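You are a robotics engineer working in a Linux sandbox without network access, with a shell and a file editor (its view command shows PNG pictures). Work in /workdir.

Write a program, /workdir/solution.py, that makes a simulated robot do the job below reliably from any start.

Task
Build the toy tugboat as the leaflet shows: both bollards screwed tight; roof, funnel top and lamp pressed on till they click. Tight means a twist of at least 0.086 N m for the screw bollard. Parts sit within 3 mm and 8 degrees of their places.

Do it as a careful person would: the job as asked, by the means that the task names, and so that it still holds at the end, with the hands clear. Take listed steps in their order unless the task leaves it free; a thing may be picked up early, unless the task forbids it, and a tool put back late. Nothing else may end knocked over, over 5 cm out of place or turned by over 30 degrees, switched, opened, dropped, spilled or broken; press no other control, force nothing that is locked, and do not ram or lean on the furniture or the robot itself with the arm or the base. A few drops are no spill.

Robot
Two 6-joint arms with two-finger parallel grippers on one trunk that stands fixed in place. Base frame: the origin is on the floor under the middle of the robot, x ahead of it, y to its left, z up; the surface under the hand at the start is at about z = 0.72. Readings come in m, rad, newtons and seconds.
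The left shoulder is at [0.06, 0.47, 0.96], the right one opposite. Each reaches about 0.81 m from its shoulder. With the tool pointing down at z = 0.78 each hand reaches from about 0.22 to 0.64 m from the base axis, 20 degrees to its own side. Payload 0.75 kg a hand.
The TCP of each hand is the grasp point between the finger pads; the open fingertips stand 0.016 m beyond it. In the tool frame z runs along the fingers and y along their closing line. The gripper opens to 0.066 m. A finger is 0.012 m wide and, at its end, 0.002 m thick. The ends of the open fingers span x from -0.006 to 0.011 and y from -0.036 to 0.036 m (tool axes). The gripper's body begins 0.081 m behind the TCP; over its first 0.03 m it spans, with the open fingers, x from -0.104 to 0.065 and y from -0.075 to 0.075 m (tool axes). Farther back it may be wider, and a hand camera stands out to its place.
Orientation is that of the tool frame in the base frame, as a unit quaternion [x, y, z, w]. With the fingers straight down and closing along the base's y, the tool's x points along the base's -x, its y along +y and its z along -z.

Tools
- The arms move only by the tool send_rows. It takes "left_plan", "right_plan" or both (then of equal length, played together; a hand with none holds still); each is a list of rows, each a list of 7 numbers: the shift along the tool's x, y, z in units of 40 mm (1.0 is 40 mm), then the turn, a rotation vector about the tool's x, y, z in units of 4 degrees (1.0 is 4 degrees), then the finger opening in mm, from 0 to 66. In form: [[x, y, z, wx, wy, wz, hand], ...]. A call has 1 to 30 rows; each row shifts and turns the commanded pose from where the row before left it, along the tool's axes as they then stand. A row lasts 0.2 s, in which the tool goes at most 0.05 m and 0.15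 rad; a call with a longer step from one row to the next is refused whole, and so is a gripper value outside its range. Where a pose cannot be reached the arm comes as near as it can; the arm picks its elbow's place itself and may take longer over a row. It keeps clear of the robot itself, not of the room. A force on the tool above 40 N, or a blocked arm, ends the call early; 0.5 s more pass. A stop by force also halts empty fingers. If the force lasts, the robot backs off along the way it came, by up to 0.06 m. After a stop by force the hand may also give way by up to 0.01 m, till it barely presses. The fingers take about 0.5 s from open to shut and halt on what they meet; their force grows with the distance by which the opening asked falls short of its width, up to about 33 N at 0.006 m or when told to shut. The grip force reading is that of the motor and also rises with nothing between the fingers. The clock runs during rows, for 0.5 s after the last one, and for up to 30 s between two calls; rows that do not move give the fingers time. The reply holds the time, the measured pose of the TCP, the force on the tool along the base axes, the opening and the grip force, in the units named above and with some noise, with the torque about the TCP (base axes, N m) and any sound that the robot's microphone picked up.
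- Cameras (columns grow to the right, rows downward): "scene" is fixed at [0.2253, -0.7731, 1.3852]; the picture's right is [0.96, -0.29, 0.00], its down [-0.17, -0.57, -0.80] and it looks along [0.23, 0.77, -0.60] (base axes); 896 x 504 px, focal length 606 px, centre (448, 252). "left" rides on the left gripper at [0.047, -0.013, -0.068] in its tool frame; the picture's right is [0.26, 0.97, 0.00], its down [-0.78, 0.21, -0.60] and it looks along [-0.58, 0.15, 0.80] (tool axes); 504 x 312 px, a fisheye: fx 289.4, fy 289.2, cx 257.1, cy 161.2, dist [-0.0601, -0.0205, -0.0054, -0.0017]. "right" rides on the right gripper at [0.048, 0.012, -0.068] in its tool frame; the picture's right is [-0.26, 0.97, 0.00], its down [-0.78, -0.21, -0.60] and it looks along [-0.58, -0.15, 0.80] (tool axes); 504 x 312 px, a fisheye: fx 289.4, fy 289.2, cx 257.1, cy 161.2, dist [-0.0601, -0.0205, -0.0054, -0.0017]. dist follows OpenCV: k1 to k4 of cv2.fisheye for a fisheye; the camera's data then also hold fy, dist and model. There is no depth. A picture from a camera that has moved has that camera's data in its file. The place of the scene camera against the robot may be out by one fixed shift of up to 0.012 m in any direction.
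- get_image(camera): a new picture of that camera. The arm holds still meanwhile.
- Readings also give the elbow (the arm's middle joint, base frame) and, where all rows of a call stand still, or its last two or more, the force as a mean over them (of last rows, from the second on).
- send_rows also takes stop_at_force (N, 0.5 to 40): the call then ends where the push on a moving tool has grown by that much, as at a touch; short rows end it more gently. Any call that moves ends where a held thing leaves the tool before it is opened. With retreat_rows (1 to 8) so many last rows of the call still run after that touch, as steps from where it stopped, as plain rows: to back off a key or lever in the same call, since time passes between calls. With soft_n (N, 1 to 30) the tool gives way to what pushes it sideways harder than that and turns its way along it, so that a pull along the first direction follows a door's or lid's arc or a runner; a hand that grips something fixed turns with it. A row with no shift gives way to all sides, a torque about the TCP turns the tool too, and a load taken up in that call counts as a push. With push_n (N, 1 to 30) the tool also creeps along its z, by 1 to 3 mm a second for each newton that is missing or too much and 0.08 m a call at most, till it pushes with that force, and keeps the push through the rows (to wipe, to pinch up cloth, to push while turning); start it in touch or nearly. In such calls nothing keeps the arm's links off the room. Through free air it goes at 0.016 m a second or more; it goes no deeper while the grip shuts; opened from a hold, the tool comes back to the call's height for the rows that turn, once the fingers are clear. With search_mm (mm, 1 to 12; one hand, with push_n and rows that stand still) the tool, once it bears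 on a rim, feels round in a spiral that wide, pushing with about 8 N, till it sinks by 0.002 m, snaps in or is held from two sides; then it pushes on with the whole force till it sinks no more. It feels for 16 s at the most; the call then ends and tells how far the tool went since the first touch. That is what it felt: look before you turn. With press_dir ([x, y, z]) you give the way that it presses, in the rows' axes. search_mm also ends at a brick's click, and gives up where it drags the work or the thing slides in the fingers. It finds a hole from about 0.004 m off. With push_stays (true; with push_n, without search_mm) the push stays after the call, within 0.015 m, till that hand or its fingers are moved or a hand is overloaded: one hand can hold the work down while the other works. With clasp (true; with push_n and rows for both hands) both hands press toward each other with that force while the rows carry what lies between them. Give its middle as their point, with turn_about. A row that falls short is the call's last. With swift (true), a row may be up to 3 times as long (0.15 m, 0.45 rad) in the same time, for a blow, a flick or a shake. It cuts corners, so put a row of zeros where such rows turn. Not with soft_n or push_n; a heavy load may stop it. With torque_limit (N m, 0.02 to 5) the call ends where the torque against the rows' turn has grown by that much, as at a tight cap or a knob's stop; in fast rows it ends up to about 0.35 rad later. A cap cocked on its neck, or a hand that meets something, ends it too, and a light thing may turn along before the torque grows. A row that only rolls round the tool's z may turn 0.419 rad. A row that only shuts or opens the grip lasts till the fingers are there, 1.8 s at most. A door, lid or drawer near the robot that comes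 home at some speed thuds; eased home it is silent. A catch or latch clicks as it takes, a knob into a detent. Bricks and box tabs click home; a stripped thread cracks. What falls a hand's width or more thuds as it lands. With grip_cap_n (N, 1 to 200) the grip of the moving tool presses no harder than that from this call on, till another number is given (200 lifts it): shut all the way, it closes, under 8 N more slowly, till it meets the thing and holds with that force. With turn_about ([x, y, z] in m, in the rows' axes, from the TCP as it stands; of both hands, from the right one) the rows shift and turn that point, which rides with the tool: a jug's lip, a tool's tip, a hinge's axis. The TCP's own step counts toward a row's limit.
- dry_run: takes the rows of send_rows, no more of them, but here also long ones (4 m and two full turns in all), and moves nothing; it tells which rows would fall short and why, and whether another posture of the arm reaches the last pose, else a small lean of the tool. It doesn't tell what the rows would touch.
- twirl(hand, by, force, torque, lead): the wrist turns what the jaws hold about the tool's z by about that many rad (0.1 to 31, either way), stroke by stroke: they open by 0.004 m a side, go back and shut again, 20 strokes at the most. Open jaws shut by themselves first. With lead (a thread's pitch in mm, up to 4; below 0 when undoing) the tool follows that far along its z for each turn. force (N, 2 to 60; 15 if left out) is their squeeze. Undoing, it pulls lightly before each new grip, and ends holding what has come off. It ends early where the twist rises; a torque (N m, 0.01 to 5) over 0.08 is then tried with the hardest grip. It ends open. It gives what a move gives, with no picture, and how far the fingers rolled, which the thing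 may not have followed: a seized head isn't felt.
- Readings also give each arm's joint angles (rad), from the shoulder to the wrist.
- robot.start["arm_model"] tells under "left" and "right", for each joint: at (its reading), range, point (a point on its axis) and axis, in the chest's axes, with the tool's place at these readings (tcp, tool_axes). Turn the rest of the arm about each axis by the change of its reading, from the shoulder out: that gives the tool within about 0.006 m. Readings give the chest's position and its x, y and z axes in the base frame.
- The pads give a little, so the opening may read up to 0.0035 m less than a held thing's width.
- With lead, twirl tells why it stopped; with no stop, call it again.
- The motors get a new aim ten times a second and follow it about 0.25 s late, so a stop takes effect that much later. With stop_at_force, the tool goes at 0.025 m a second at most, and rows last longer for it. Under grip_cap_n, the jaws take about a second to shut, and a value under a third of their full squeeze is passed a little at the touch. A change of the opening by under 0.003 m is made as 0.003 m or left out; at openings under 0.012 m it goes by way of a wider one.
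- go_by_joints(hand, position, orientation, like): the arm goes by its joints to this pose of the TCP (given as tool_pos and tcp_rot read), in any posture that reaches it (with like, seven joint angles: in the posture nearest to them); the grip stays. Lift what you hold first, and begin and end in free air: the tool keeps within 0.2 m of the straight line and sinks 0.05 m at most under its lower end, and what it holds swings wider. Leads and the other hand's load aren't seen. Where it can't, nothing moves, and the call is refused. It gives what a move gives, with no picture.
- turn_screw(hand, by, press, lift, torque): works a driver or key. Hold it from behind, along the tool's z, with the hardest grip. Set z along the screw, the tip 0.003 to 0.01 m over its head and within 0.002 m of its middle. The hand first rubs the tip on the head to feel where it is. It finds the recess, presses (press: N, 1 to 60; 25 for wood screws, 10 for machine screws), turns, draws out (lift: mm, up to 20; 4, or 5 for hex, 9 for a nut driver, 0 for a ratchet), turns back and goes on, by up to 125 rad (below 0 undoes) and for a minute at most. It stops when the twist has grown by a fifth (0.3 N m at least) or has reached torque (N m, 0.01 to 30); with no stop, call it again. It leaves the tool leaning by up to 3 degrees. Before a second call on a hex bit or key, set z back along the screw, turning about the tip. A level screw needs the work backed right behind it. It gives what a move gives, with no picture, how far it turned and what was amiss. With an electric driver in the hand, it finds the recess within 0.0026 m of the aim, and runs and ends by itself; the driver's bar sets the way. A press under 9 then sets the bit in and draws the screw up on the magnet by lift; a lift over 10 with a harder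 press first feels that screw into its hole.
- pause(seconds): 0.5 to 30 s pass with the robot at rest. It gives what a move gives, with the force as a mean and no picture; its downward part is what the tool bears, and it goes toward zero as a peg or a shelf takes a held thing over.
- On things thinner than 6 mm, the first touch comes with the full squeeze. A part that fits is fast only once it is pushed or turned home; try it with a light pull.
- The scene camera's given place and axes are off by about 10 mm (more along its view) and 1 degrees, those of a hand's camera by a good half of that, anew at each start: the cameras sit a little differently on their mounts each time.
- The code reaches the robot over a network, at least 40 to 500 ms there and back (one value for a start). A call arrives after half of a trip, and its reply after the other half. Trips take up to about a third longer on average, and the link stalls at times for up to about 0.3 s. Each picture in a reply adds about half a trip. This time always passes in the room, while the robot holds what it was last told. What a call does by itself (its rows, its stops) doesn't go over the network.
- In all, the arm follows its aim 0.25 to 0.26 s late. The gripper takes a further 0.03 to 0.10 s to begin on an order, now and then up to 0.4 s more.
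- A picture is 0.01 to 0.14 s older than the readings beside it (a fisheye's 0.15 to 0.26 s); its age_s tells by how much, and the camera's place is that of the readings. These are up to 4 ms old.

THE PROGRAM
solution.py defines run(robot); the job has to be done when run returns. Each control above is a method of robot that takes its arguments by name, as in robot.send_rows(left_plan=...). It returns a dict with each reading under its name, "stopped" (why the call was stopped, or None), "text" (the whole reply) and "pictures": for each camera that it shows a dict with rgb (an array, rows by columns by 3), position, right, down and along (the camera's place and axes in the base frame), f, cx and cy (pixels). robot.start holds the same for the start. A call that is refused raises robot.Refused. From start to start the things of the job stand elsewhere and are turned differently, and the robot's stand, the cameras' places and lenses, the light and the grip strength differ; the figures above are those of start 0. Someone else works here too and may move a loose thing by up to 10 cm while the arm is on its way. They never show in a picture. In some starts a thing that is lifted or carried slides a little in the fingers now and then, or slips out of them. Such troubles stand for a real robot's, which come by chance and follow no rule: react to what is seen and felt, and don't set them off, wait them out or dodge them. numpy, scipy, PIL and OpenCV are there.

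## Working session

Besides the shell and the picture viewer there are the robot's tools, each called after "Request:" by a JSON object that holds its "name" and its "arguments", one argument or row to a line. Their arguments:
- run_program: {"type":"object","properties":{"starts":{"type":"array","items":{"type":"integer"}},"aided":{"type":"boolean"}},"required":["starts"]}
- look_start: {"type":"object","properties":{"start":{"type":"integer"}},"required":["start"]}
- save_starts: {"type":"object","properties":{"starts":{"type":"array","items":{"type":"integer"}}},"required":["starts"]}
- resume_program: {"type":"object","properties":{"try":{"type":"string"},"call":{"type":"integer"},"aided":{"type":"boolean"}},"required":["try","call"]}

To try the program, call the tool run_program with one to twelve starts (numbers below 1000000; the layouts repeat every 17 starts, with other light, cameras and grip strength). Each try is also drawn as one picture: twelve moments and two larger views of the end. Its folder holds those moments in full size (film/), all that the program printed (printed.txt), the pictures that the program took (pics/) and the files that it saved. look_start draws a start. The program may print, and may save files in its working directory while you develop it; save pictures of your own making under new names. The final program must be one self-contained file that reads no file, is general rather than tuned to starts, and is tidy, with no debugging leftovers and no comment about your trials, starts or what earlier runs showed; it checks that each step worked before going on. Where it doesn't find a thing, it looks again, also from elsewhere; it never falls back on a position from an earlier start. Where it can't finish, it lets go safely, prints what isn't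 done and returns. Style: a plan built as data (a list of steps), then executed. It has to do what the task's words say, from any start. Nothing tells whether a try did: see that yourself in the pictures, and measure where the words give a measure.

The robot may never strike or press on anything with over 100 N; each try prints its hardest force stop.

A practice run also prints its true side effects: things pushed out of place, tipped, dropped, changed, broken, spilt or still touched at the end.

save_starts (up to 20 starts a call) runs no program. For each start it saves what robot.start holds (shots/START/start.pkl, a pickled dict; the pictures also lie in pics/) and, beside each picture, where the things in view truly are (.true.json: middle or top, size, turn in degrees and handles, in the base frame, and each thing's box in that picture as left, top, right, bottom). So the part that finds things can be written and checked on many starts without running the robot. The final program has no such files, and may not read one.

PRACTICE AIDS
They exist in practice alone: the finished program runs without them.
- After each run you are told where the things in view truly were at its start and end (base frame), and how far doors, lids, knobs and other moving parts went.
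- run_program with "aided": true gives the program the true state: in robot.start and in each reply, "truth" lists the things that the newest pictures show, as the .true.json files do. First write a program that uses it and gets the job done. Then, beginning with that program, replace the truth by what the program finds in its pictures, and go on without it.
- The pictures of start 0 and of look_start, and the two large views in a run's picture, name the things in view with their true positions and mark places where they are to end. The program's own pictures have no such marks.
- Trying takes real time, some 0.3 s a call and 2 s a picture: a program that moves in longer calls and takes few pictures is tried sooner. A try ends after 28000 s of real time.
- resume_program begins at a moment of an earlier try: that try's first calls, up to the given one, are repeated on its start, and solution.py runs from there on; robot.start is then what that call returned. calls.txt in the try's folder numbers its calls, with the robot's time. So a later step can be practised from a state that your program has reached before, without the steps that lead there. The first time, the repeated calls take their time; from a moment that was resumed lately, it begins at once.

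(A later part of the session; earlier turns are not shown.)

```bash
cd /workdir; cat src/work.py
```

```text
from steps import *
# ---------------------------------------------------------------- picking and placing

STANDING = np.array([3 * MM, 0.4 * MM, 0.2 * MM, 0.012, 0.006, 0.012])
STEADY = np.array([0.3 * MM, 0.3 * MM, 0.4 * MM, 0.012, 0.008, 0.012])
SLIPPING = np.array([1 * MM, 0.3 * MM, 3 * MM, 0.012, 0.06, 0.012])
SEATED = np.array([1.5 * MM] * 3 + [0.03, 0.03, 0.05])
PLAY = FLAT * (0.015, 0.015, 1, 1, 1, 0.01)
ON_STUD = np.array([0.7 * MM, 0.7 * MM, 4 * MM, 0.01, 0.01, 0.01])
TIGHT, THREAD, SCREW_GRIP, SCREW_GAP = 0.086, 1.25 * MM / (2 * np.pi), 20, 5 * MM
NOTHING = np.zeros((0, 3))


def note(*a): pass  #DEV


class Hand:
    """The arm at work, with the part that it holds."""

    def __init__(self, bench):
        self.bench, self.arm, self.part = bench, None, None
        self.hold, self.width, self.share, self.owed = np.eye(4), 0.0, 0.0, 0.0

    @property
    def load(self):
        return carry(self.hold, self.part.shape.skin(5 * MM)) if self.part else NOTHING

    def find_in_hand(self, shot, spread, starts):
        """The best fit of the held part from some starts, each a shift across the fingers, a shift down and a pitch."""
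        tool, part = self.arm.pose, self.part
        pad = frame(carry(tool, PAD), tool_turn(np.arctan2(-tool[0, 1], tool[1, 1]), 0))
        company, found = around(self.bench.parts, part), []
        for across, down, pitch in starts:
            part.pose = pad @ frame((across * MM, 0, down * MM), rot_y(pitch)) @ inverse(pad) @ tool @ self.hold
            share = fit([shot], company, [part], spread, (8, 5, 3, 2) if len(starts) > 1 else (3, 2), pad, True)[0]
            moved = step_of(inverse(pad) @ part.pose @ inverse(tool @ self.hold) @ pad)
            found.append((share - 0.01 * np.linalg.norm(moved / (MM, MM, MM, 0.05, 0.05, 0.05)), inverse(tool) @ part.pose))
            found[-1] += (moved,)  #DEV
        note('    in hand', len(starts), *max(found, key=lambda trial: trial[0])[::2])  #DEV
        return max(found, key=lambda trial: trial[0])[:2]

    def look(self, *doubtful, spread=DRIFT):
        """Take a picture; a part in the hand is found anew in it."""
        arm, part = self.arm, self.part
        if not part:
            return self.bench.look(arm, *doubtful, spread=spread)
        part.pose = arm.pose @ self.hold
        shot = self.bench.look(arm, part, *doubtful, spread=spread)
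        if not self.share:
            self.share, self.hold = self.find_in_hand(shot, STANDING, [(across, 0, 0) for across in (0, -2.5, 2.5)])
        else:
            share, hold = self.find_in_hand(shot, STEADY, [(0, 0, 0)])
            if share < max(self.share - 0.12, 0.4):
                starts = [(0, 0, 0), (0, 4, 0), (0, -4, 0), (3, 0, 0), (-3, 0, 0), (0, 0, 0.15), (0, 0, -0.15)]
                share, hold = max((share + 0.05, hold), self.find_in_hand(shot, SLIPPING, starts), key=lambda trial: trial[0])
            self.hold = hold
        part.pose = arm.pose @ self.hold
        note('  look', shot.quality, 'trim', step_of(inverse(arm.pose) @ arm.trim @ arm.pose), shot)  #DEV
        return shot

    def clearance(self, goal, ground, least):
        """How far above a pose the hand and its load are clear of everything, as far as the arm reaches."""
        heights = np.arange(least, 0.12, 0.005)
        poses = np.array([shifted(goal, UP * height) for height in heights])
        count = max(int(np.cumprod(self.arm.reaches(poses)).sum()), 1)
        room = ground.room(poses[:count], np.concatenate([hand_points(self.arm, self.arm.grip), self.load]))
        return heights[room.argmax()]

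    def vantage(self, goal, ground, height):
        """A pose above the goal, drawn back so that the camera sees where the fingers are going."""
        points = np.concatenate([hand_points(self.arm, self.arm.grip), self.load])
        above, tilt = shifted(goal, UP * height), np.arctan2(-goal[2, 0], -goal[2, 2])
        backward = unit(-goal[:3, 2] * (1, 1, 0)) * min(height * np.tan(max(tilt - 0.25, 0)), 0.04)
        for share in (1, 0.5):
            poses = np.array([shifted(above, backward * share * k) for k in (0, 0.5, 1)])
            room = ground.room(poses, points)
            if self.arm.reaches(poses).all() and room.min() == room[0]:
                return poses[-1]
        return above

    def come_down(self, goal, start, end):
        """Go over the goal at one height and straight down to another."""
        arm, high = self.arm, shifted(goal, UP * start)
        across = arm.line_to(arm.joints, high)
        if not arm.follow(np.concatenate([across, arm.line_to(across[-1], shifted(goal, UP * end))])):
            raise Setback(f"the {arm.side} arm was stopped")
        self.owed = 0.0

    def steer(self, goal, marks, drop=0.0, **options):
        """Steer the arm, and keep count of how far it has fallen short on its way down: that is how hard it pushes."""
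        before = self.arm.offset(goal, marks)[1]
        if not self.arm.steer(goal, marks, drop, **options):
            raise Setback(f"the {self.arm.side} arm was stopped")
        self.owed = max(self.owed + drop - before + self.arm.offset(goal, marks)[1], 0)
        note('    steer', drop / MM, (carry(self.arm.pose, marks) - carry(goal, marks)).mean(0) / MM, self.arm.offset(goal, marks)[0] / MM, 'owed', self.owed / MM, 'F', self.arm.force)  #DEV

    def centre(self, goal, marks, within, times=3):
        for _ in range(times):
            if self.arm.offset(goal, marks)[0] > within:
                self.steer(goal, marks)

    def lower(self, goal, marks, height, give=5 * MM, stride=10 * MM):
        """Go down till the marks are at a height over their places, or till the arm is held up by `give`."""
        for _ in range(30):
            gap = self.arm.offset(goal, marks)[1] - height
            if gap < 0.7 * MM or self.owed > give:
                break
            self.steer(goal, marks, np.clip(min(gap, give + MM) - self.owed if self.owed > 2 * MM else gap - self.owed, 1.2 * MM, stride))
        return self.arm.offset(goal, marks)[1] - height < 0.7 * MM

    def rise(self, ground, least=25 * MM):
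        """Go straight up till all is clear, and back to where the place just left shows."""
        arm, start = self.arm, self.arm.pose
        height = self.clearance(start, ground, least)
        upward = arm.line_to(arm.joints, shifted(start, UP * height), 0.6)
        arm.follow(np.concatenate([upward, arm.line_to(upward[-1], self.vantage(start, ground, height))]), free=False)

    def take(self, move):
        bench, arm, part = self.bench, move.arm, move.part
        self.arm, self.width, ground = arm, move.width, bench.ground()
        arm.grip = min(move.width + 2 * PICK_GAP, WIDE_OPEN)
        goal = part.pose @ move.tool
        height = self.clearance(goal, ground, PICK_RISE)
        bench.travel(arm, arm.joints_at(self.vantage(goal, ground, height)), ground)
        shot, before = self.look(part), part.pose
        share, count = fit([shot], around(bench.parts, part), [part], NEARBY * (0.5, 0.5, 1, 1, 1, 0.3), (12, 8, 5, 3, 2))
        note('  look', shot.quality, 'trim', step_of(inverse(arm.pose) @ arm.trim @ arm.pose), 'part', (share, count), step_of(inverse(before) @ part.pose), shot)  #DEV
        if share + 0.5 * agreement([shot], around(bench.parts, part), part) < SURE - 0.1:
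            bench.lose(part)
            raise Setback(f"the {part.kind.name} is not where it was")
        goal, marks = part.pose @ move.tool, PAD + np.array([(0, -0.5, 0), (0, 0.5, 0)]) * move.width
        above = carry(part.pose, part.shape.vertices)[:, 2].max() - carry(goal, PAD)[2] + 8 * MM
        self.come_down(goal, height, min(above, height - 10 * MM))
        self.centre(goal, marks, 1.5 * MM)
        self.lower(goal, marks, 1 * MM)
        self.centre(goal, marks, 1.2 * MM, 1)
        if arm.offset(goal, marks)[1] > 3 * MM:
            self.rise(ground)
            raise Setback(f"the fingers did not get down beside the {part.kind.name}")
        arm.set_grip(0, grip_cap_n=200)
        note('  gripped', arm.opening / MM, move.width / MM, np.array(arm.offset(goal, marks)) / MM)  #DEV
        if not -5 * MM < arm.opening - move.width < 2 * MM:
            arm.set_grip(move.width + 2 * PICK_GAP)
            self.rise(ground)
            raise Setback(f"the fingers did not close on the {part.kind.name}")
        seen = carry(inverse(arm.pose) @ goal, PAD)
        self.part, self.hold, self.share = part, frame((seen[0], 0, seen[2])) @ frame(-PAD) @ inverse(move.tool), 0.0
        self.look(spread=DRIFT / 2)
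        self.rise(bench.ground(part), PICK_RISE)

    def bring(self, place, depth, marks, host=None):
        """Hold the part just over its place; gives the tool's pose there, and the marks in the tool's frame."""
        bench, arm, part, ground = self.bench, self.arm, self.part, self.bench.ground(self.part)
        grips = Grips(part.kind, [(inverse(self.hold), self.width, 0)])
        twin = Station([arm], grips, place(), depth + 0.015, RELEASE_GAP).among(ground).best_twin(0, 0)
        goal = place() @ twin @ inverse(self.hold)
        height = self.clearance(goal, ground, depth + 0.025)
        bench.travel(arm, arm.joints_at(self.vantage(goal, ground, height)), ground, self.load)
        self.look()
        self.come_down(place() @ twin @ inverse(self.hold), height, depth + 9 * MM)
        shot = self.look(spread=DRIFT / 2)
        if host:
            before = host.pose  #DEV
            fit([shot], bench.parts, [host], PLAY, (3, 2))
            note('  host', step_of(inverse(before) @ host.pose))  #DEV
        self.twin = twin
        return place() @ twin @ inverse(self.hold), carry(self.hold, marks)

    def insert(self, goal, marks, depth, end=0.0):
        """Lower the part into its seat, feeling round for the way in wherever it is held up."""
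        self.centre(goal, marks, 0.8 * MM)
        self.lower(goal, marks, depth + 2 * MM)
        self.centre(goal, marks, 0.6 * MM, 2)
        for count in range(10):
            self.lower(goal, marks, depth - 4 * MM, 3 * MM, 2.5 * MM)
            self.lower(goal, marks, end - 3 * MM, 3 * MM, 5 * MM)
            if self.arm.offset(goal, marks)[1] < end + min(2.3 * MM, depth / 2):
                return True
            aside = rot_z(2.4 * count) @ (0.6 * MM * np.sqrt(count), 0, 0)
            self.steer(shifted(goal, aside), marks, max(4.5 * MM - self.owed, 0), shake=3.2 * MM)
        return False

    def let_go(self):
        arm, part = self.arm, self.part
        part.pose, self.part = arm.pose @ self.hold, None
        arm.ease_off()
        arm.set_grip(self.width + 2 * RELEASE_GAP + MM)
        note('  opened', arm.opening / MM, arm.grip / MM, (arm.pose @ self.hold - part.pose)[:3, 3] / MM)  #DEV
        self.rise(self.bench.ground())

    def set_down(self, pose):
        part = self.part
        goal, marks = self.bring(lambda: pose, 0.0, np.zeros((1, 3)))
        self.lower(goal, marks, -3 * MM, 2 * MM, 4 * MM)
        self.let_go()
        part.pose = pose @ self.twin
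        shot = self.look(part)
        q = \
        fit([shot], around(self.bench.parts, part), [part], NEARBY, (8, 5, 3, 2))
        note('  set down', q, step_of(inverse(pose @ self.twin) @ part.pose), shot)  #DEV

    def screw(self, part, seat):
        """Turn a bollard down its stud stroke by stroke, the last of the way by feel, till the twist is well over TIGHT."""
        bench, pinch, ground = self.bench, part.kind.pinches[0], self.bench.ground(part)
        arm, swing = plan_swing(bench.arms, ground, carry(seat, pinch.point), pinch.width + 2 * SCREW_GAP)
        self.arm, arm.grip, marks = arm, pinch.width + 2 * SCREW_GAP, PAD[None]
        height = self.clearance(swing[0], bench.ground(), 0.04)
        bench.travel(arm, arm.joints_at(self.vantage(swing[0], bench.ground(), height)), bench.ground())
        shot = self.look(part)
        q = \
        fit([shot], bench.parts, [part], ON_STUD, (8, 5, 3, 2))
        to_go = max(part.pose[2, 3] - seat[2, 3], 0) / THREAD
        note('  screw', arm.side, len(swing), np.degrees(np.arccos(-swing[0][2, 2])), q, step_of(inverse(seat) @ part.pose), 'to go', to_go, shot)  #DEV
        swing[:, :2, 3] += part.pose[:2, 3] - seat[:2, 3]
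        self.come_down(swing[0], height, to_go * THREAD + 15 * MM)
        self.centre(shifted(swing[0], UP * to_go * THREAD), marks, 1.5 * MM)
        self.lower(swing[0], marks, to_go * THREAD + MM)
        resisted = False
        while to_go > -4 * np.pi:
            poses = swing + frame(UP * max(to_go - 1, 0) * THREAD) - np.eye(4)
            self.centre(poses[0], marks, 1.8 * MM, 2)
            arm.set_grip(0, grip_cap_n=SCREW_GRIP)
            if abs(arm.opening - pinch.width) > 2.5 * MM:
                break
            at, twists = 0, []
            while at < len(poses) - 1 and not (resisted and at > 2):
                count = 1 if resisted else max(int((to_go - np.pi) / SWING_STEP), 3)
                path = arm.joints_at(poses[at + 1:at + 1 + count])
                arm.follow(path, free=False)
                at, to_go = at + len(path), to_go - len(path) * SWING_STEP
                twists.append(arm.twist)
                if arm.twist > TIGHT + 0.03 or arm.offset(poses[at], marks)[0] > 4 * MM:
                    break
            note('    stroke', at, 'to go', to_go, np.array(twists) * 100, np.array(arm.offset(poses[at], marks)) / MM, arm.opening / MM, arm.force)  #DEV
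            tight, resisted = resisted and max(twists) > TIGHT + 0.06, at < len(poses) - 1 and (not resisted or max(twists) > TIGHT + 0.03)
            arm.ease_off()
            arm.set_grip(pinch.width + 2 * SCREW_GAP)
            if tight:
                self.rise(bench.ground())
                return
            arm.follow(arm.joints_at(poses[list(range(at, -1, -1)) + [0]]))
        arm.set_grip(pinch.width + 2 * SCREW_GAP)
        self.rise(bench.ground())
        raise Setback("the bollard did not come tight")


class Job:
    def __init__(self, robot):
        self.link = Link(robot)
        self.bench = Bench(self.link)
        self.hand, self.done = Hand(self.bench), {}

    def seat(self, step):
        return self.done[step.host].pose @ step.offset

    def fetch(self, step):
        bench, hand = self.bench, self.hand
        for _ in range(3):
            moves = [plan_move(bench, part, self.seat(step), step.depth + 0.015)
                     for part in bench.parts if part.kind is step.kind and not part.fitted]
            move = min(moves, key=lambda move: move.toll)
            if not np.isfinite(move.toll):
                raise Setback("no grip")
            note(step.name, move.arm.side, 'tilt', np.degrees(np.arctan2(-(move.part.pose @ move.tool)[2, 0], -(move.part.pose @ move.tool)[2, 2])), 'toll', move.toll, 'relay' * (move.relay is not None))  #DEV
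            hand.take(move)
            if move.relay is None:
                return
            hand.set_down(move.relay)

    def fit(self, step):
        bench, hand = self.bench, self.hand
        self.fetch(step)
        part = hand.part
        goal, marks = hand.bring(lambda: self.seat(step), step.depth, step.marks, self.done[step.host])
        entered = hand.insert(goal, marks, step.depth, step.rests)
        if step.fasten == "press":
            for force in (10, 20, 30):
                r = hand.arm.press(force, 6)
                note('  press', force, hand.arm.offset(goal, marks)[1] / MM, hand.arm.force, str({k: v for k, v in r.items() if not k.startswith(('left', 'right', 'chest', 'pictures', 'text', 'truth'))}))
                if 'click' in r['text']:
                    break
        height = hand.arm.offset(goal, marks)[1]
        hand.let_go()
        seat = self.seat(step) @ hand.twin
        if step.fasten == "screw":
            part.pose = shifted(seat, UP * height)
            hand.screw(part, seat)
        part.pose = seat
        shot = hand.look(part)
        q = fit([shot], bench.parts, [part], SEATED, (8, 5, 3, 2))
        note('  seated', entered, height / MM, q, step_of(inverse(seat) @ part.pose), shot)  #DEV
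        part.pose, part.fitted, self.done[step.name] = self.seat(step), True, part
```

```bash
cd /workdir; cat src/arm.py src/steps.py
```

```text
from vis import *
# ---------------------------------------------------------------- the arms

SHOULDERS = {"left": (0.06, 0.47, 0.96), "right": (0.06, -0.47, 0.96)}
MOUNTS = {"left": (0.0475, -0.0126, -0.0674, -0.5443, -0.4190, 1.2634),
          "right": (0.0475, 0.0126, -0.0672, -0.4489, -0.5820, 1.7590)}
UPPER_ARM, FOREARM, HAND = np.array([0.06, 0.0, 0.3]), 0.3, 0.1998
TOOL_AXES = np.array([[0.0, 0, 1], [0, 1, 0], [-1, 0, 0]])
JOINT_LOW = np.array([-2.9, -1.5, 0.36, -2.4, 0.26, -2.95])
JOINT_HIGH = np.array([2.9, 1.18, 2.75, 2.4, 2.1, 2.95])
COMPLIANCE = 1 / np.array([260.0, 380, 330, 110, 55, 15])
GOING_ON, TURNING_BACK = np.array([0.3, 0.06, 0.1]), np.array([6.0, 9, 9])
DYING = np.array([0.7, 1, 1, 0.9, 0.8, 0.65, 0.5, 0.35, 0])
WIDE_OPEN = 66 * MM


def linkage(joints):
    """Axes and pivots of the six joints and the tool's pose, all seen from the shoulder."""
    waist = rot_z(joints[0])
    upper = waist @ rot_y(joints[1])
    fore = upper @ rot_y(joints[2] - np.pi / 2)
    cuff = fore @ rot_x(joints[3]) @ rot_y(joints[4])
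    elbow = upper @ UPPER_ARM
    wrist = elbow + fore[:, 0] * FOREARM
    axes = np.array([UP, waist[:, 1], waist[:, 1], fore[:, 0], cuff[:, 1], cuff[:, 0]])
    pivots = np.array([np.zeros(3), np.zeros(3), elbow, wrist, wrist, wrist])
    return axes, pivots, frame(wrist + cuff[:, 0] * HAND, cuff @ rot_x(joints[5]) @ TOOL_AXES)


def jacobian(joints, point=(0, 0, 0)):
    """Shift of a point of the tool and turn of the tool for each joint, in the shoulder's axes."""
    axes, pivots, tool = linkage(joints)
    return np.hstack([cross(axes, carry(tool, point) - pivots), axes]).T


def joints_for(tool):
    """Joint angles for one or many tool poses seen from the shoulder; nan where the arm is too short."""
    x, y, z = tool[..., :3, 0], tool[..., :3, 1], tool[..., :3, 2]
    wrist = tool[..., :3, 3] - z * HAND
    waist, out, up = np.arctan2(wrist[..., 1], wrist[..., 0]), np.hypot(wrist[..., 0], wrist[..., 1]), wrist[..., 2]
    upper, span = np.linalg.norm(UPPER_ARM), np.hypot(out, up)
    cosine = (upper ** 2 + span ** 2 - FOREARM ** 2) / (2 * upper * span)
    rise = np.arctan2(out, up) - np.arccos(np.where(np.abs(cosine) <= 1, cosine, np.nan))
    shoulder = rise - np.arctan2(UPPER_ARM[0], UPPER_ARM[2])
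    dip = np.arctan2(out - upper * np.sin(rise), up - upper * np.cos(rise))
    ahead = np.stack([np.cos(waist) * np.sin(dip), np.sin(waist) * np.sin(dip), np.cos(dip)], -1)
    aside = np.stack([-np.sin(waist), np.cos(waist), 0 * waist], -1)
    roll = np.arctan2((aside * z).sum(-1), -(cross(ahead, aside) * z).sum(-1))
    bend = np.arccos(np.clip((ahead * z).sum(-1), -1, 1))
    twist = np.arctan2((ahead * y).sum(-1), -(ahead * x).sum(-1))
    return np.stack([waist, shoulder, dip - shoulder, roll, bend, twist], -1)


def tool_turn(yaw, tilt):
    """The tool pointing down and tilted toward the heading `yaw`, with its camera behind."""
    return rot_z(yaw) @ rot_y(-tilt) @ np.diag([-1.0, 1, -1])


def eased(count):
    """Fractions of a move that starts and ends gently."""
    speed = np.minimum(np.minimum(np.arange(count) + 0.6, 0.5 * np.arange(count)[::-1] + 0.2), 1.6)
    return np.cumsum(speed) / speed.sum()


class Setback(Exception):
    """Something did not work, and the step has to be taken up anew."""


class Arm:
    """One arm with its calibration. It makes up for the lag that friction gives each joint."""

    def __init__(self, link, side):
        self.link, self.side, self.mirror = link, side, 1 if side == "right" else -1
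        self.shoulder = frame(SHOULDERS[side])
        self.nominal_mount = nudge(np.array(MOUNTS[side]))
        self.base, self.zero, self.mount, self.trim = self.shoulder.copy(), np.zeros(6), self.nominal_mount.copy(), np.eye(4)
        self.grip, self.board_colour = WIDE_OPEN, np.array(PAINTS["teal"], float)
        self.way, self.learnt, self.shakes = np.zeros(6), np.zeros((2, 6)), 0
        self.read(link.reply)
        self.aim, self.in_step = self.joints.copy(), False
        self.rest = self.joints_at(frame((0.33, -0.47 * self.mirror, 1.0), tool_turn(0, 0)))

    def read(self, reply):
        side, mirror = self.side, self.mirror
        self.angles = np.array(reply[f"{side}_joint angles"])[[0, 1, 3, 4, 5, 6]] * (mirror, 1, 1, mirror, 1, mirror)
        self.joints = self.fused(frame(reply[f"{side}_tool_pos"], Rotation.from_quat(reply[f"{side}_tcp_rot"]).as_matrix()))
        self.opening = reply[f"{side}_opening"]
        self.force = np.array(reply[f"{side}_force"])
        self.twist = np.array(reply[f"{side}_ft_torque"]) @ -linkage(self.joints)[2][:3, 2]

    def fused(self, reading):
        """The joint angles that agree best with both the coarse joint readings and a reading of the tool's pose."""
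        tool, read = linkage(self.angles)[2], inverse(self.shoulder) @ reading
        miss = np.concatenate([read[:3, 3] - tool[:3, 3], vector_of(read[:3, :3] @ tool[:3, :3].T)])
        weight = np.repeat([1 / 0.05, 1 / 1.2], 3)
        slope = jacobian(self.angles) * weight[:, None]
        return self.angles + np.linalg.solve(slope.T @ slope + np.eye(6) / 1.5 ** 2, slope.T @ (miss * weight))

    def photograph(self):
        picture = Picture(self.link.robot.get_image(camera=self.side)["pictures"][self.side])
        self.joints = self.fused(picture.given @ inverse(self.nominal_mount))
        return picture

    def pose_at(self, joints):
        return self.trim @ self.base @ linkage(joints + self.zero)[2]

    @property
    def pose(self):
        return self.pose_at(self.joints)

    def joints_at(self, pose):
        return joints_for(inverse(self.trim @ self.base) @ pose) - self.zero

    def reaches(self, pose):
        joints = self.joints_at(pose)
        return ((joints > JOINT_LOW) & (joints < JOINT_HIGH)).all(-1)

    def bearing(self, point):
        return np.arctan2(*(point - self.base[:3, 3])[1::-1])

    def lag(self, joints, way):
        """How far each joint comes to rest from its aim after moving the given way."""
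        pivots = linkage(joints)[1]
        outward = np.array([np.cos(joints[0]), np.sin(joints[0]), 0])
        load = max((7.4 * pivots[2] + 12.3 * pivots[3]) @ outward + 0.3, 2.0)
        rising = np.array([-4.8, 0.8 * load, 0.5, -3.0, -3.0, -6.0]) * 1e-3 + self.learnt[0]
        falling = np.array([4.8, 4.2 * load, 23.0, 3.5, 4.5, 6.0]) * 1e-3 + self.learnt[1]
        return (rising + falling) / 2 + way * (rising - falling) / 2

    def send(self, aims, **options):
        """Play a series of aims for the joints, one a row."""
        rows, last = [], self.aim
        for aim in aims:
            step = step_of(inverse(linkage(last)[2]) @ linkage(aim)[2])
            count = int(max(np.linalg.norm(step[:3]) / 0.046, np.linalg.norm(step[3:]) / 0.14)) + 1
            poses = [linkage(joints)[2] for joints in np.linspace(last, aim, count + 1)]
            for a, b in zip(poses, poses[1:]):
                step = step_of(inverse(a) @ b)
                rows.append([float(v) for v in (*step[:3] / 0.04, *np.degrees(step[3:]) / 4, self.grip / MM)])
            last = aim
        self.aim = last
        for start in range(0, len(rows), 30):
            reply = self.link.call("send_rows", **{f"{self.side}_plan": rows[start:start + 30]}, **options)
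            if reply["stopped"] or any("out of reach" in key for key in reply):
                self.aim, self.way, self.in_step = self.joints.copy(), np.zeros(6), False
                return False
        return True

    def follow(self, path, free=True, **options):
        """Take the joints through a path, one point a row. Only moves in free air teach the lag."""
        start, held, aim, aims = self.joints, self.joints.copy(), self.aim.copy(), []
        for k, joints in enumerate(path):
            ahead = path[min(k + 1, len(path) - 1)] - held
            turning = (ahead * self.way <= 0) & (np.abs(ahead) > np.array([1, 2, 3, 1, 1, 2]) * 1e-3)
            self.way = np.where(turning, np.sign(ahead), self.way)
            moving = turning | ((joints - held) * self.way > 1e-5)
            held = np.where(moving, joints, held)
            aim = np.where(moving, joints - self.lag(joints, self.way), aim)
            aims.append(aim)
        if not self.send(aims, **options):
            return False
        if free:
            miss = np.clip(self.joints - self.aim - self.lag(self.joints, self.way), -0.01, 0.01)
            moved = np.abs(held - start) > 1e-3
            for row, way in enumerate((1, -1)):
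                self.learnt[row] = np.clip(self.learnt[row] + 0.4 * miss * (moved & (self.way == way)), -0.015, 0.015)
        return True

    def path_to(self, start, goal, pace=1.0):
        """Rows of a move that is straight in the joints."""
        poses = [linkage(joints)[2] for joints in np.linspace(start, goal, 5)]
        steps = np.array([step_of(inverse(a) @ b) for a, b in zip(poses, poses[1:])])
        length = max(np.linalg.norm(steps[:, :3], axis=1).sum() / 0.038, np.linalg.norm(steps[:, 3:], axis=1).sum() / 0.13,
                     np.abs(goal - start).max() / 0.2)
        return start + (goal - start) * eased(int(length / pace + 2.8))[:, None]

    def line_to(self, start, goal, pace=1.0):
        """Rows of a move of the tool along a straight line, from joint angles to a pose."""
        first = self.pose_at(start)
        turn, shift = vector_of(first[:3, :3].T @ goal[:3, :3]), goal[:3, 3] - first[:3, 3]
        length = max(np.linalg.norm(shift) / 0.02, np.linalg.norm(turn) / 0.1)
        path = self.joints_at(np.array([frame(first[:3, 3] + shift * part, first[:3, :3] @ rot_of(turn * part))
                                        for part in eased(int(length / pace + 2.6))]))
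        if not ((path > JOINT_LOW - 0.08) & (path < JOINT_HIGH + 0.04)).all():
            raise Setback(f"the {self.side} arm cannot follow its line")
        return path

    def slide(self, goal, pace=1.0, free=True):
        return self.follow(self.line_to(self.joints, goal, pace), free)

    def offset(self, goal, marks):
        """How far some points of the tool are from where they are in `goal`: sideways at most, and upward on average."""
        miss = carry(self.pose, marks) - carry(goal, marks)
        return np.hypot(miss[:, 0], miss[:, 1]).max(), miss[:, 2].mean()

    def steer(self, goal, marks, drop=0.0, shake=2.2 * MM):
        """A small, exact move that brings the marks over their places in `goal` and lowers them by `drop`.

        The big joints only go on the way they last went. The wrist does the rest, in a dying shake that beats its friction."""
        axes, pose, joints = (self.trim @ self.base)[:3, :3], self.pose, self.joints + self.zero
        slopes = [np.kron(np.eye(2), axes) @ jacobian(joints, mark) for mark in marks]
        across, upward = 1 / np.sqrt(len(marks)), 0.4 if drop else 0.03
        slope = np.vstack([across * each[:2] for each in slopes] + [upward * np.mean(slopes, 0)[2], 0.012 * slopes[0][3:]])
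        miss = np.concatenate([across * (carry(goal, marks) - carry(pose, marks))[:, :2].ravel(), [-upward * drop],
                               0.012 * vector_of(goal[:3, :3] @ pose[:3, :3].T)])
        choices = []
        for big in np.ndindex(2, 2, 2):
            some = slope * (*big, 1, 1, 1)
            step = np.linalg.solve(some.T @ some + 1e-5 * np.eye(6), some.T @ miss)
            toll = np.where((step * self.way)[:3] > 0, GOING_ON, TURNING_BACK) @ big
            choices.append((np.linalg.norm(slope @ step - miss) ** 2 + toll * MM ** 2, step))
        step = min(choices, key=lambda choice: choice[0])[1]
        way = np.where(step == 0, self.way, np.sign(step)) * (1, 1, 1, 0, 0, 0)
        start = self.aim + self.lag(self.joints, self.way) - self.lag(self.joints, way)
        turn = np.arange(len(DYING)) * 0.8 * np.pi + self.shakes
        roll = np.sin(turn) / max(np.sin(joints[4]), 0.45)
        wobble = np.column_stack([np.zeros((len(turn), 3)), roll, np.cos(turn), -roll * np.cos(joints[4]) + np.cos(turn + 1)])
        progress = np.minimum(np.arange(1, len(turn) + 1) / 4, 1)
        self.way, self.shakes = way, self.shakes + 1
        return self.send(start + step * progress[:, None] + wobble * DYING[:, None] * shake / HAND)

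    def press(self, force, rows=3, **options):
        """Let the robot push straight down with some force; afterwards its aim is only roughly known."""
        lower = self.joints_at(shifted(self.pose, -UP * 2 * MM))
        down = unit(step_of(inverse(linkage(self.joints)[2]) @ linkage(lower)[2])[:3])
        reply = self.link.call("send_rows", **{f"{self.side}_plan": [[0.0] * 6 + [self.grip / MM]] * rows},
                               push_n=force, press_dir=down.tolist(), **options)
        self.aim, self.way, self.in_step = self.joints - self.lag(self.joints, np.zeros(6)), np.zeros(6), False
        return reply

    def ease_off(self):
        """Stop pushing, and stay in place."""
        self.way = np.zeros(6)
        self.send([self.joints - self.lag(self.joints, self.way)])

    def set_grip(self, opening, rows=1, **options):
        opening = float(np.clip(opening, 0, WIDE_OPEN))
        if opening != self.grip or options:
            self.grip = opening
            self.send([self.aim] * rows, **options)

    def get_in_step(self):
        """Tell the arm its aim outright, so that the rows that follow start from a known pose."""
        self.aim = self.joints - self.lag(self.joints, np.zeros(6))
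        pose = self.shoulder @ linkage(self.aim)[2]
        self.link.call("go_by_joints", hand=self.side, position=pose[:3, 3].tolist(),
                       orientation=Rotation.from_matrix(pose[:3, :3]).as_quat().tolist(),
                       like=self.link.reply[f"{self.side}_joint angles"])
        self.way, self.in_step = np.zeros(6), True


class Link:
    """The line to the robot; every reply updates both arms."""

    def __init__(self, robot):
        self.robot, self.reply = robot, robot.start
        self.arms = [Arm(self, side) for side in ("right", "left")]

    def call(self, name, **arguments):
        self.reply = getattr(self.robot, name)(**arguments)
        for arm in self.arms:
            arm.read(self.reply)
        return self.reply
from plan import *
# ---------------------------------------------------------------- the plan

class Step:
    """A part to be fitted: on which part and where, how deep it goes in, and which of its points have to meet."""

    def __init__(self, name, kind, host, at, depth, fasten=None, marks=((0, 0, 0),), yaw=0.0, rests=0.0):
        self.name, self.kind, self.host, self.fasten, self.rests = name, kind, host, fasten, rests * MM
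        self.offset, self.depth, self.marks = frame(np.array(at) * MM, rot_z(yaw)), depth * MM, np.array(marks) * MM


def corners(length, width):
    return level(oblong(length, width), 0)


STEPS = [
    Step("aft ballast weight", WEIGHT, "hull", (POCKETS[0], 0, FLOOR), 4.4, marks=corners(14, 14)),
    Step("fore ballast weight", WEIGHT, "hull", (POCKETS[1], 0, FLOOR), 4.4, marks=corners(14, 14)),
    Step("deck", DECK_PLATE, "hull", (-0.75, 0, RIM), 20.5, marks=[(x, 0, 0) for x in HOLES]),
    Step("aft bollard", BOLLARD, "hull", (STUDS[0], 0, RIM + DECK), 14.6, "screw", rests=7.6),
    Step("fore bollard", BOLLARD, "hull", (STUDS[1], 0, RIM + DECK), 14.6, "screw", rests=7.6),
    Step("port barrel", BARREL, "deck", (*CUP, DECK), 6.4),
    Step("starboard barrel", BARREL, "deck", (CUP[0], -CUP[1], DECK), 6.4),
    Step("port life ring", LIFE_RING, "deck", (*PEG, DECK), 11.1),
    Step("starboard life ring", LIFE_RING, "deck", (PEG[0], -PEG[1], DECK), 11.1),
    Step("cabin", CABIN_BOX, "deck", (0.15, 0, DECK), 12.6, marks=corners(45, 23)),
    Step("lower red funnel ring", RED_RING, "cabin", (POST, 0, CABIN), 51.5),
    Step("white funnel ring", WHITE_RING, "cabin", (POST, 0, CABIN + RING), 51.5 - RING),
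    Step("upper red funnel ring", RED_RING, "cabin", (POST, 0, CABIN + 2 * RING), 51.5 - 2 * RING),
    Step("funnel top", FUNNEL_TOP, "cabin", (POST, 0, CABIN + 3 * RING), 51.5 - 3 * RING, "press", rests=5),
    Step("wheelhouse", WHEELHOUSE, "cabin", (26.95, 0, CABIN), 7.2, marks=corners(16, 19)),
    Step("roof", ROOF_PLATE, "wheelhouse", (0, 0, HOUSE), 5.3, "press", corners(18, 21), rests=2),
    Step("mast", MAST, "roof", (0, 0, ROOF), 11.7),
    Step("pennant", PENNANT, "mast", (0, 0, 26), 40.7, yaw=np.pi),
    Step("lamp", LAMP, "mast", (0, 0, 57.2), 9.5, "press", rests=4),
    Step("paddle wheel", WHEEL, "hull", FORK, 10.2, marks=[(0, y, 0) for y in (-27, 27)]),
]
```

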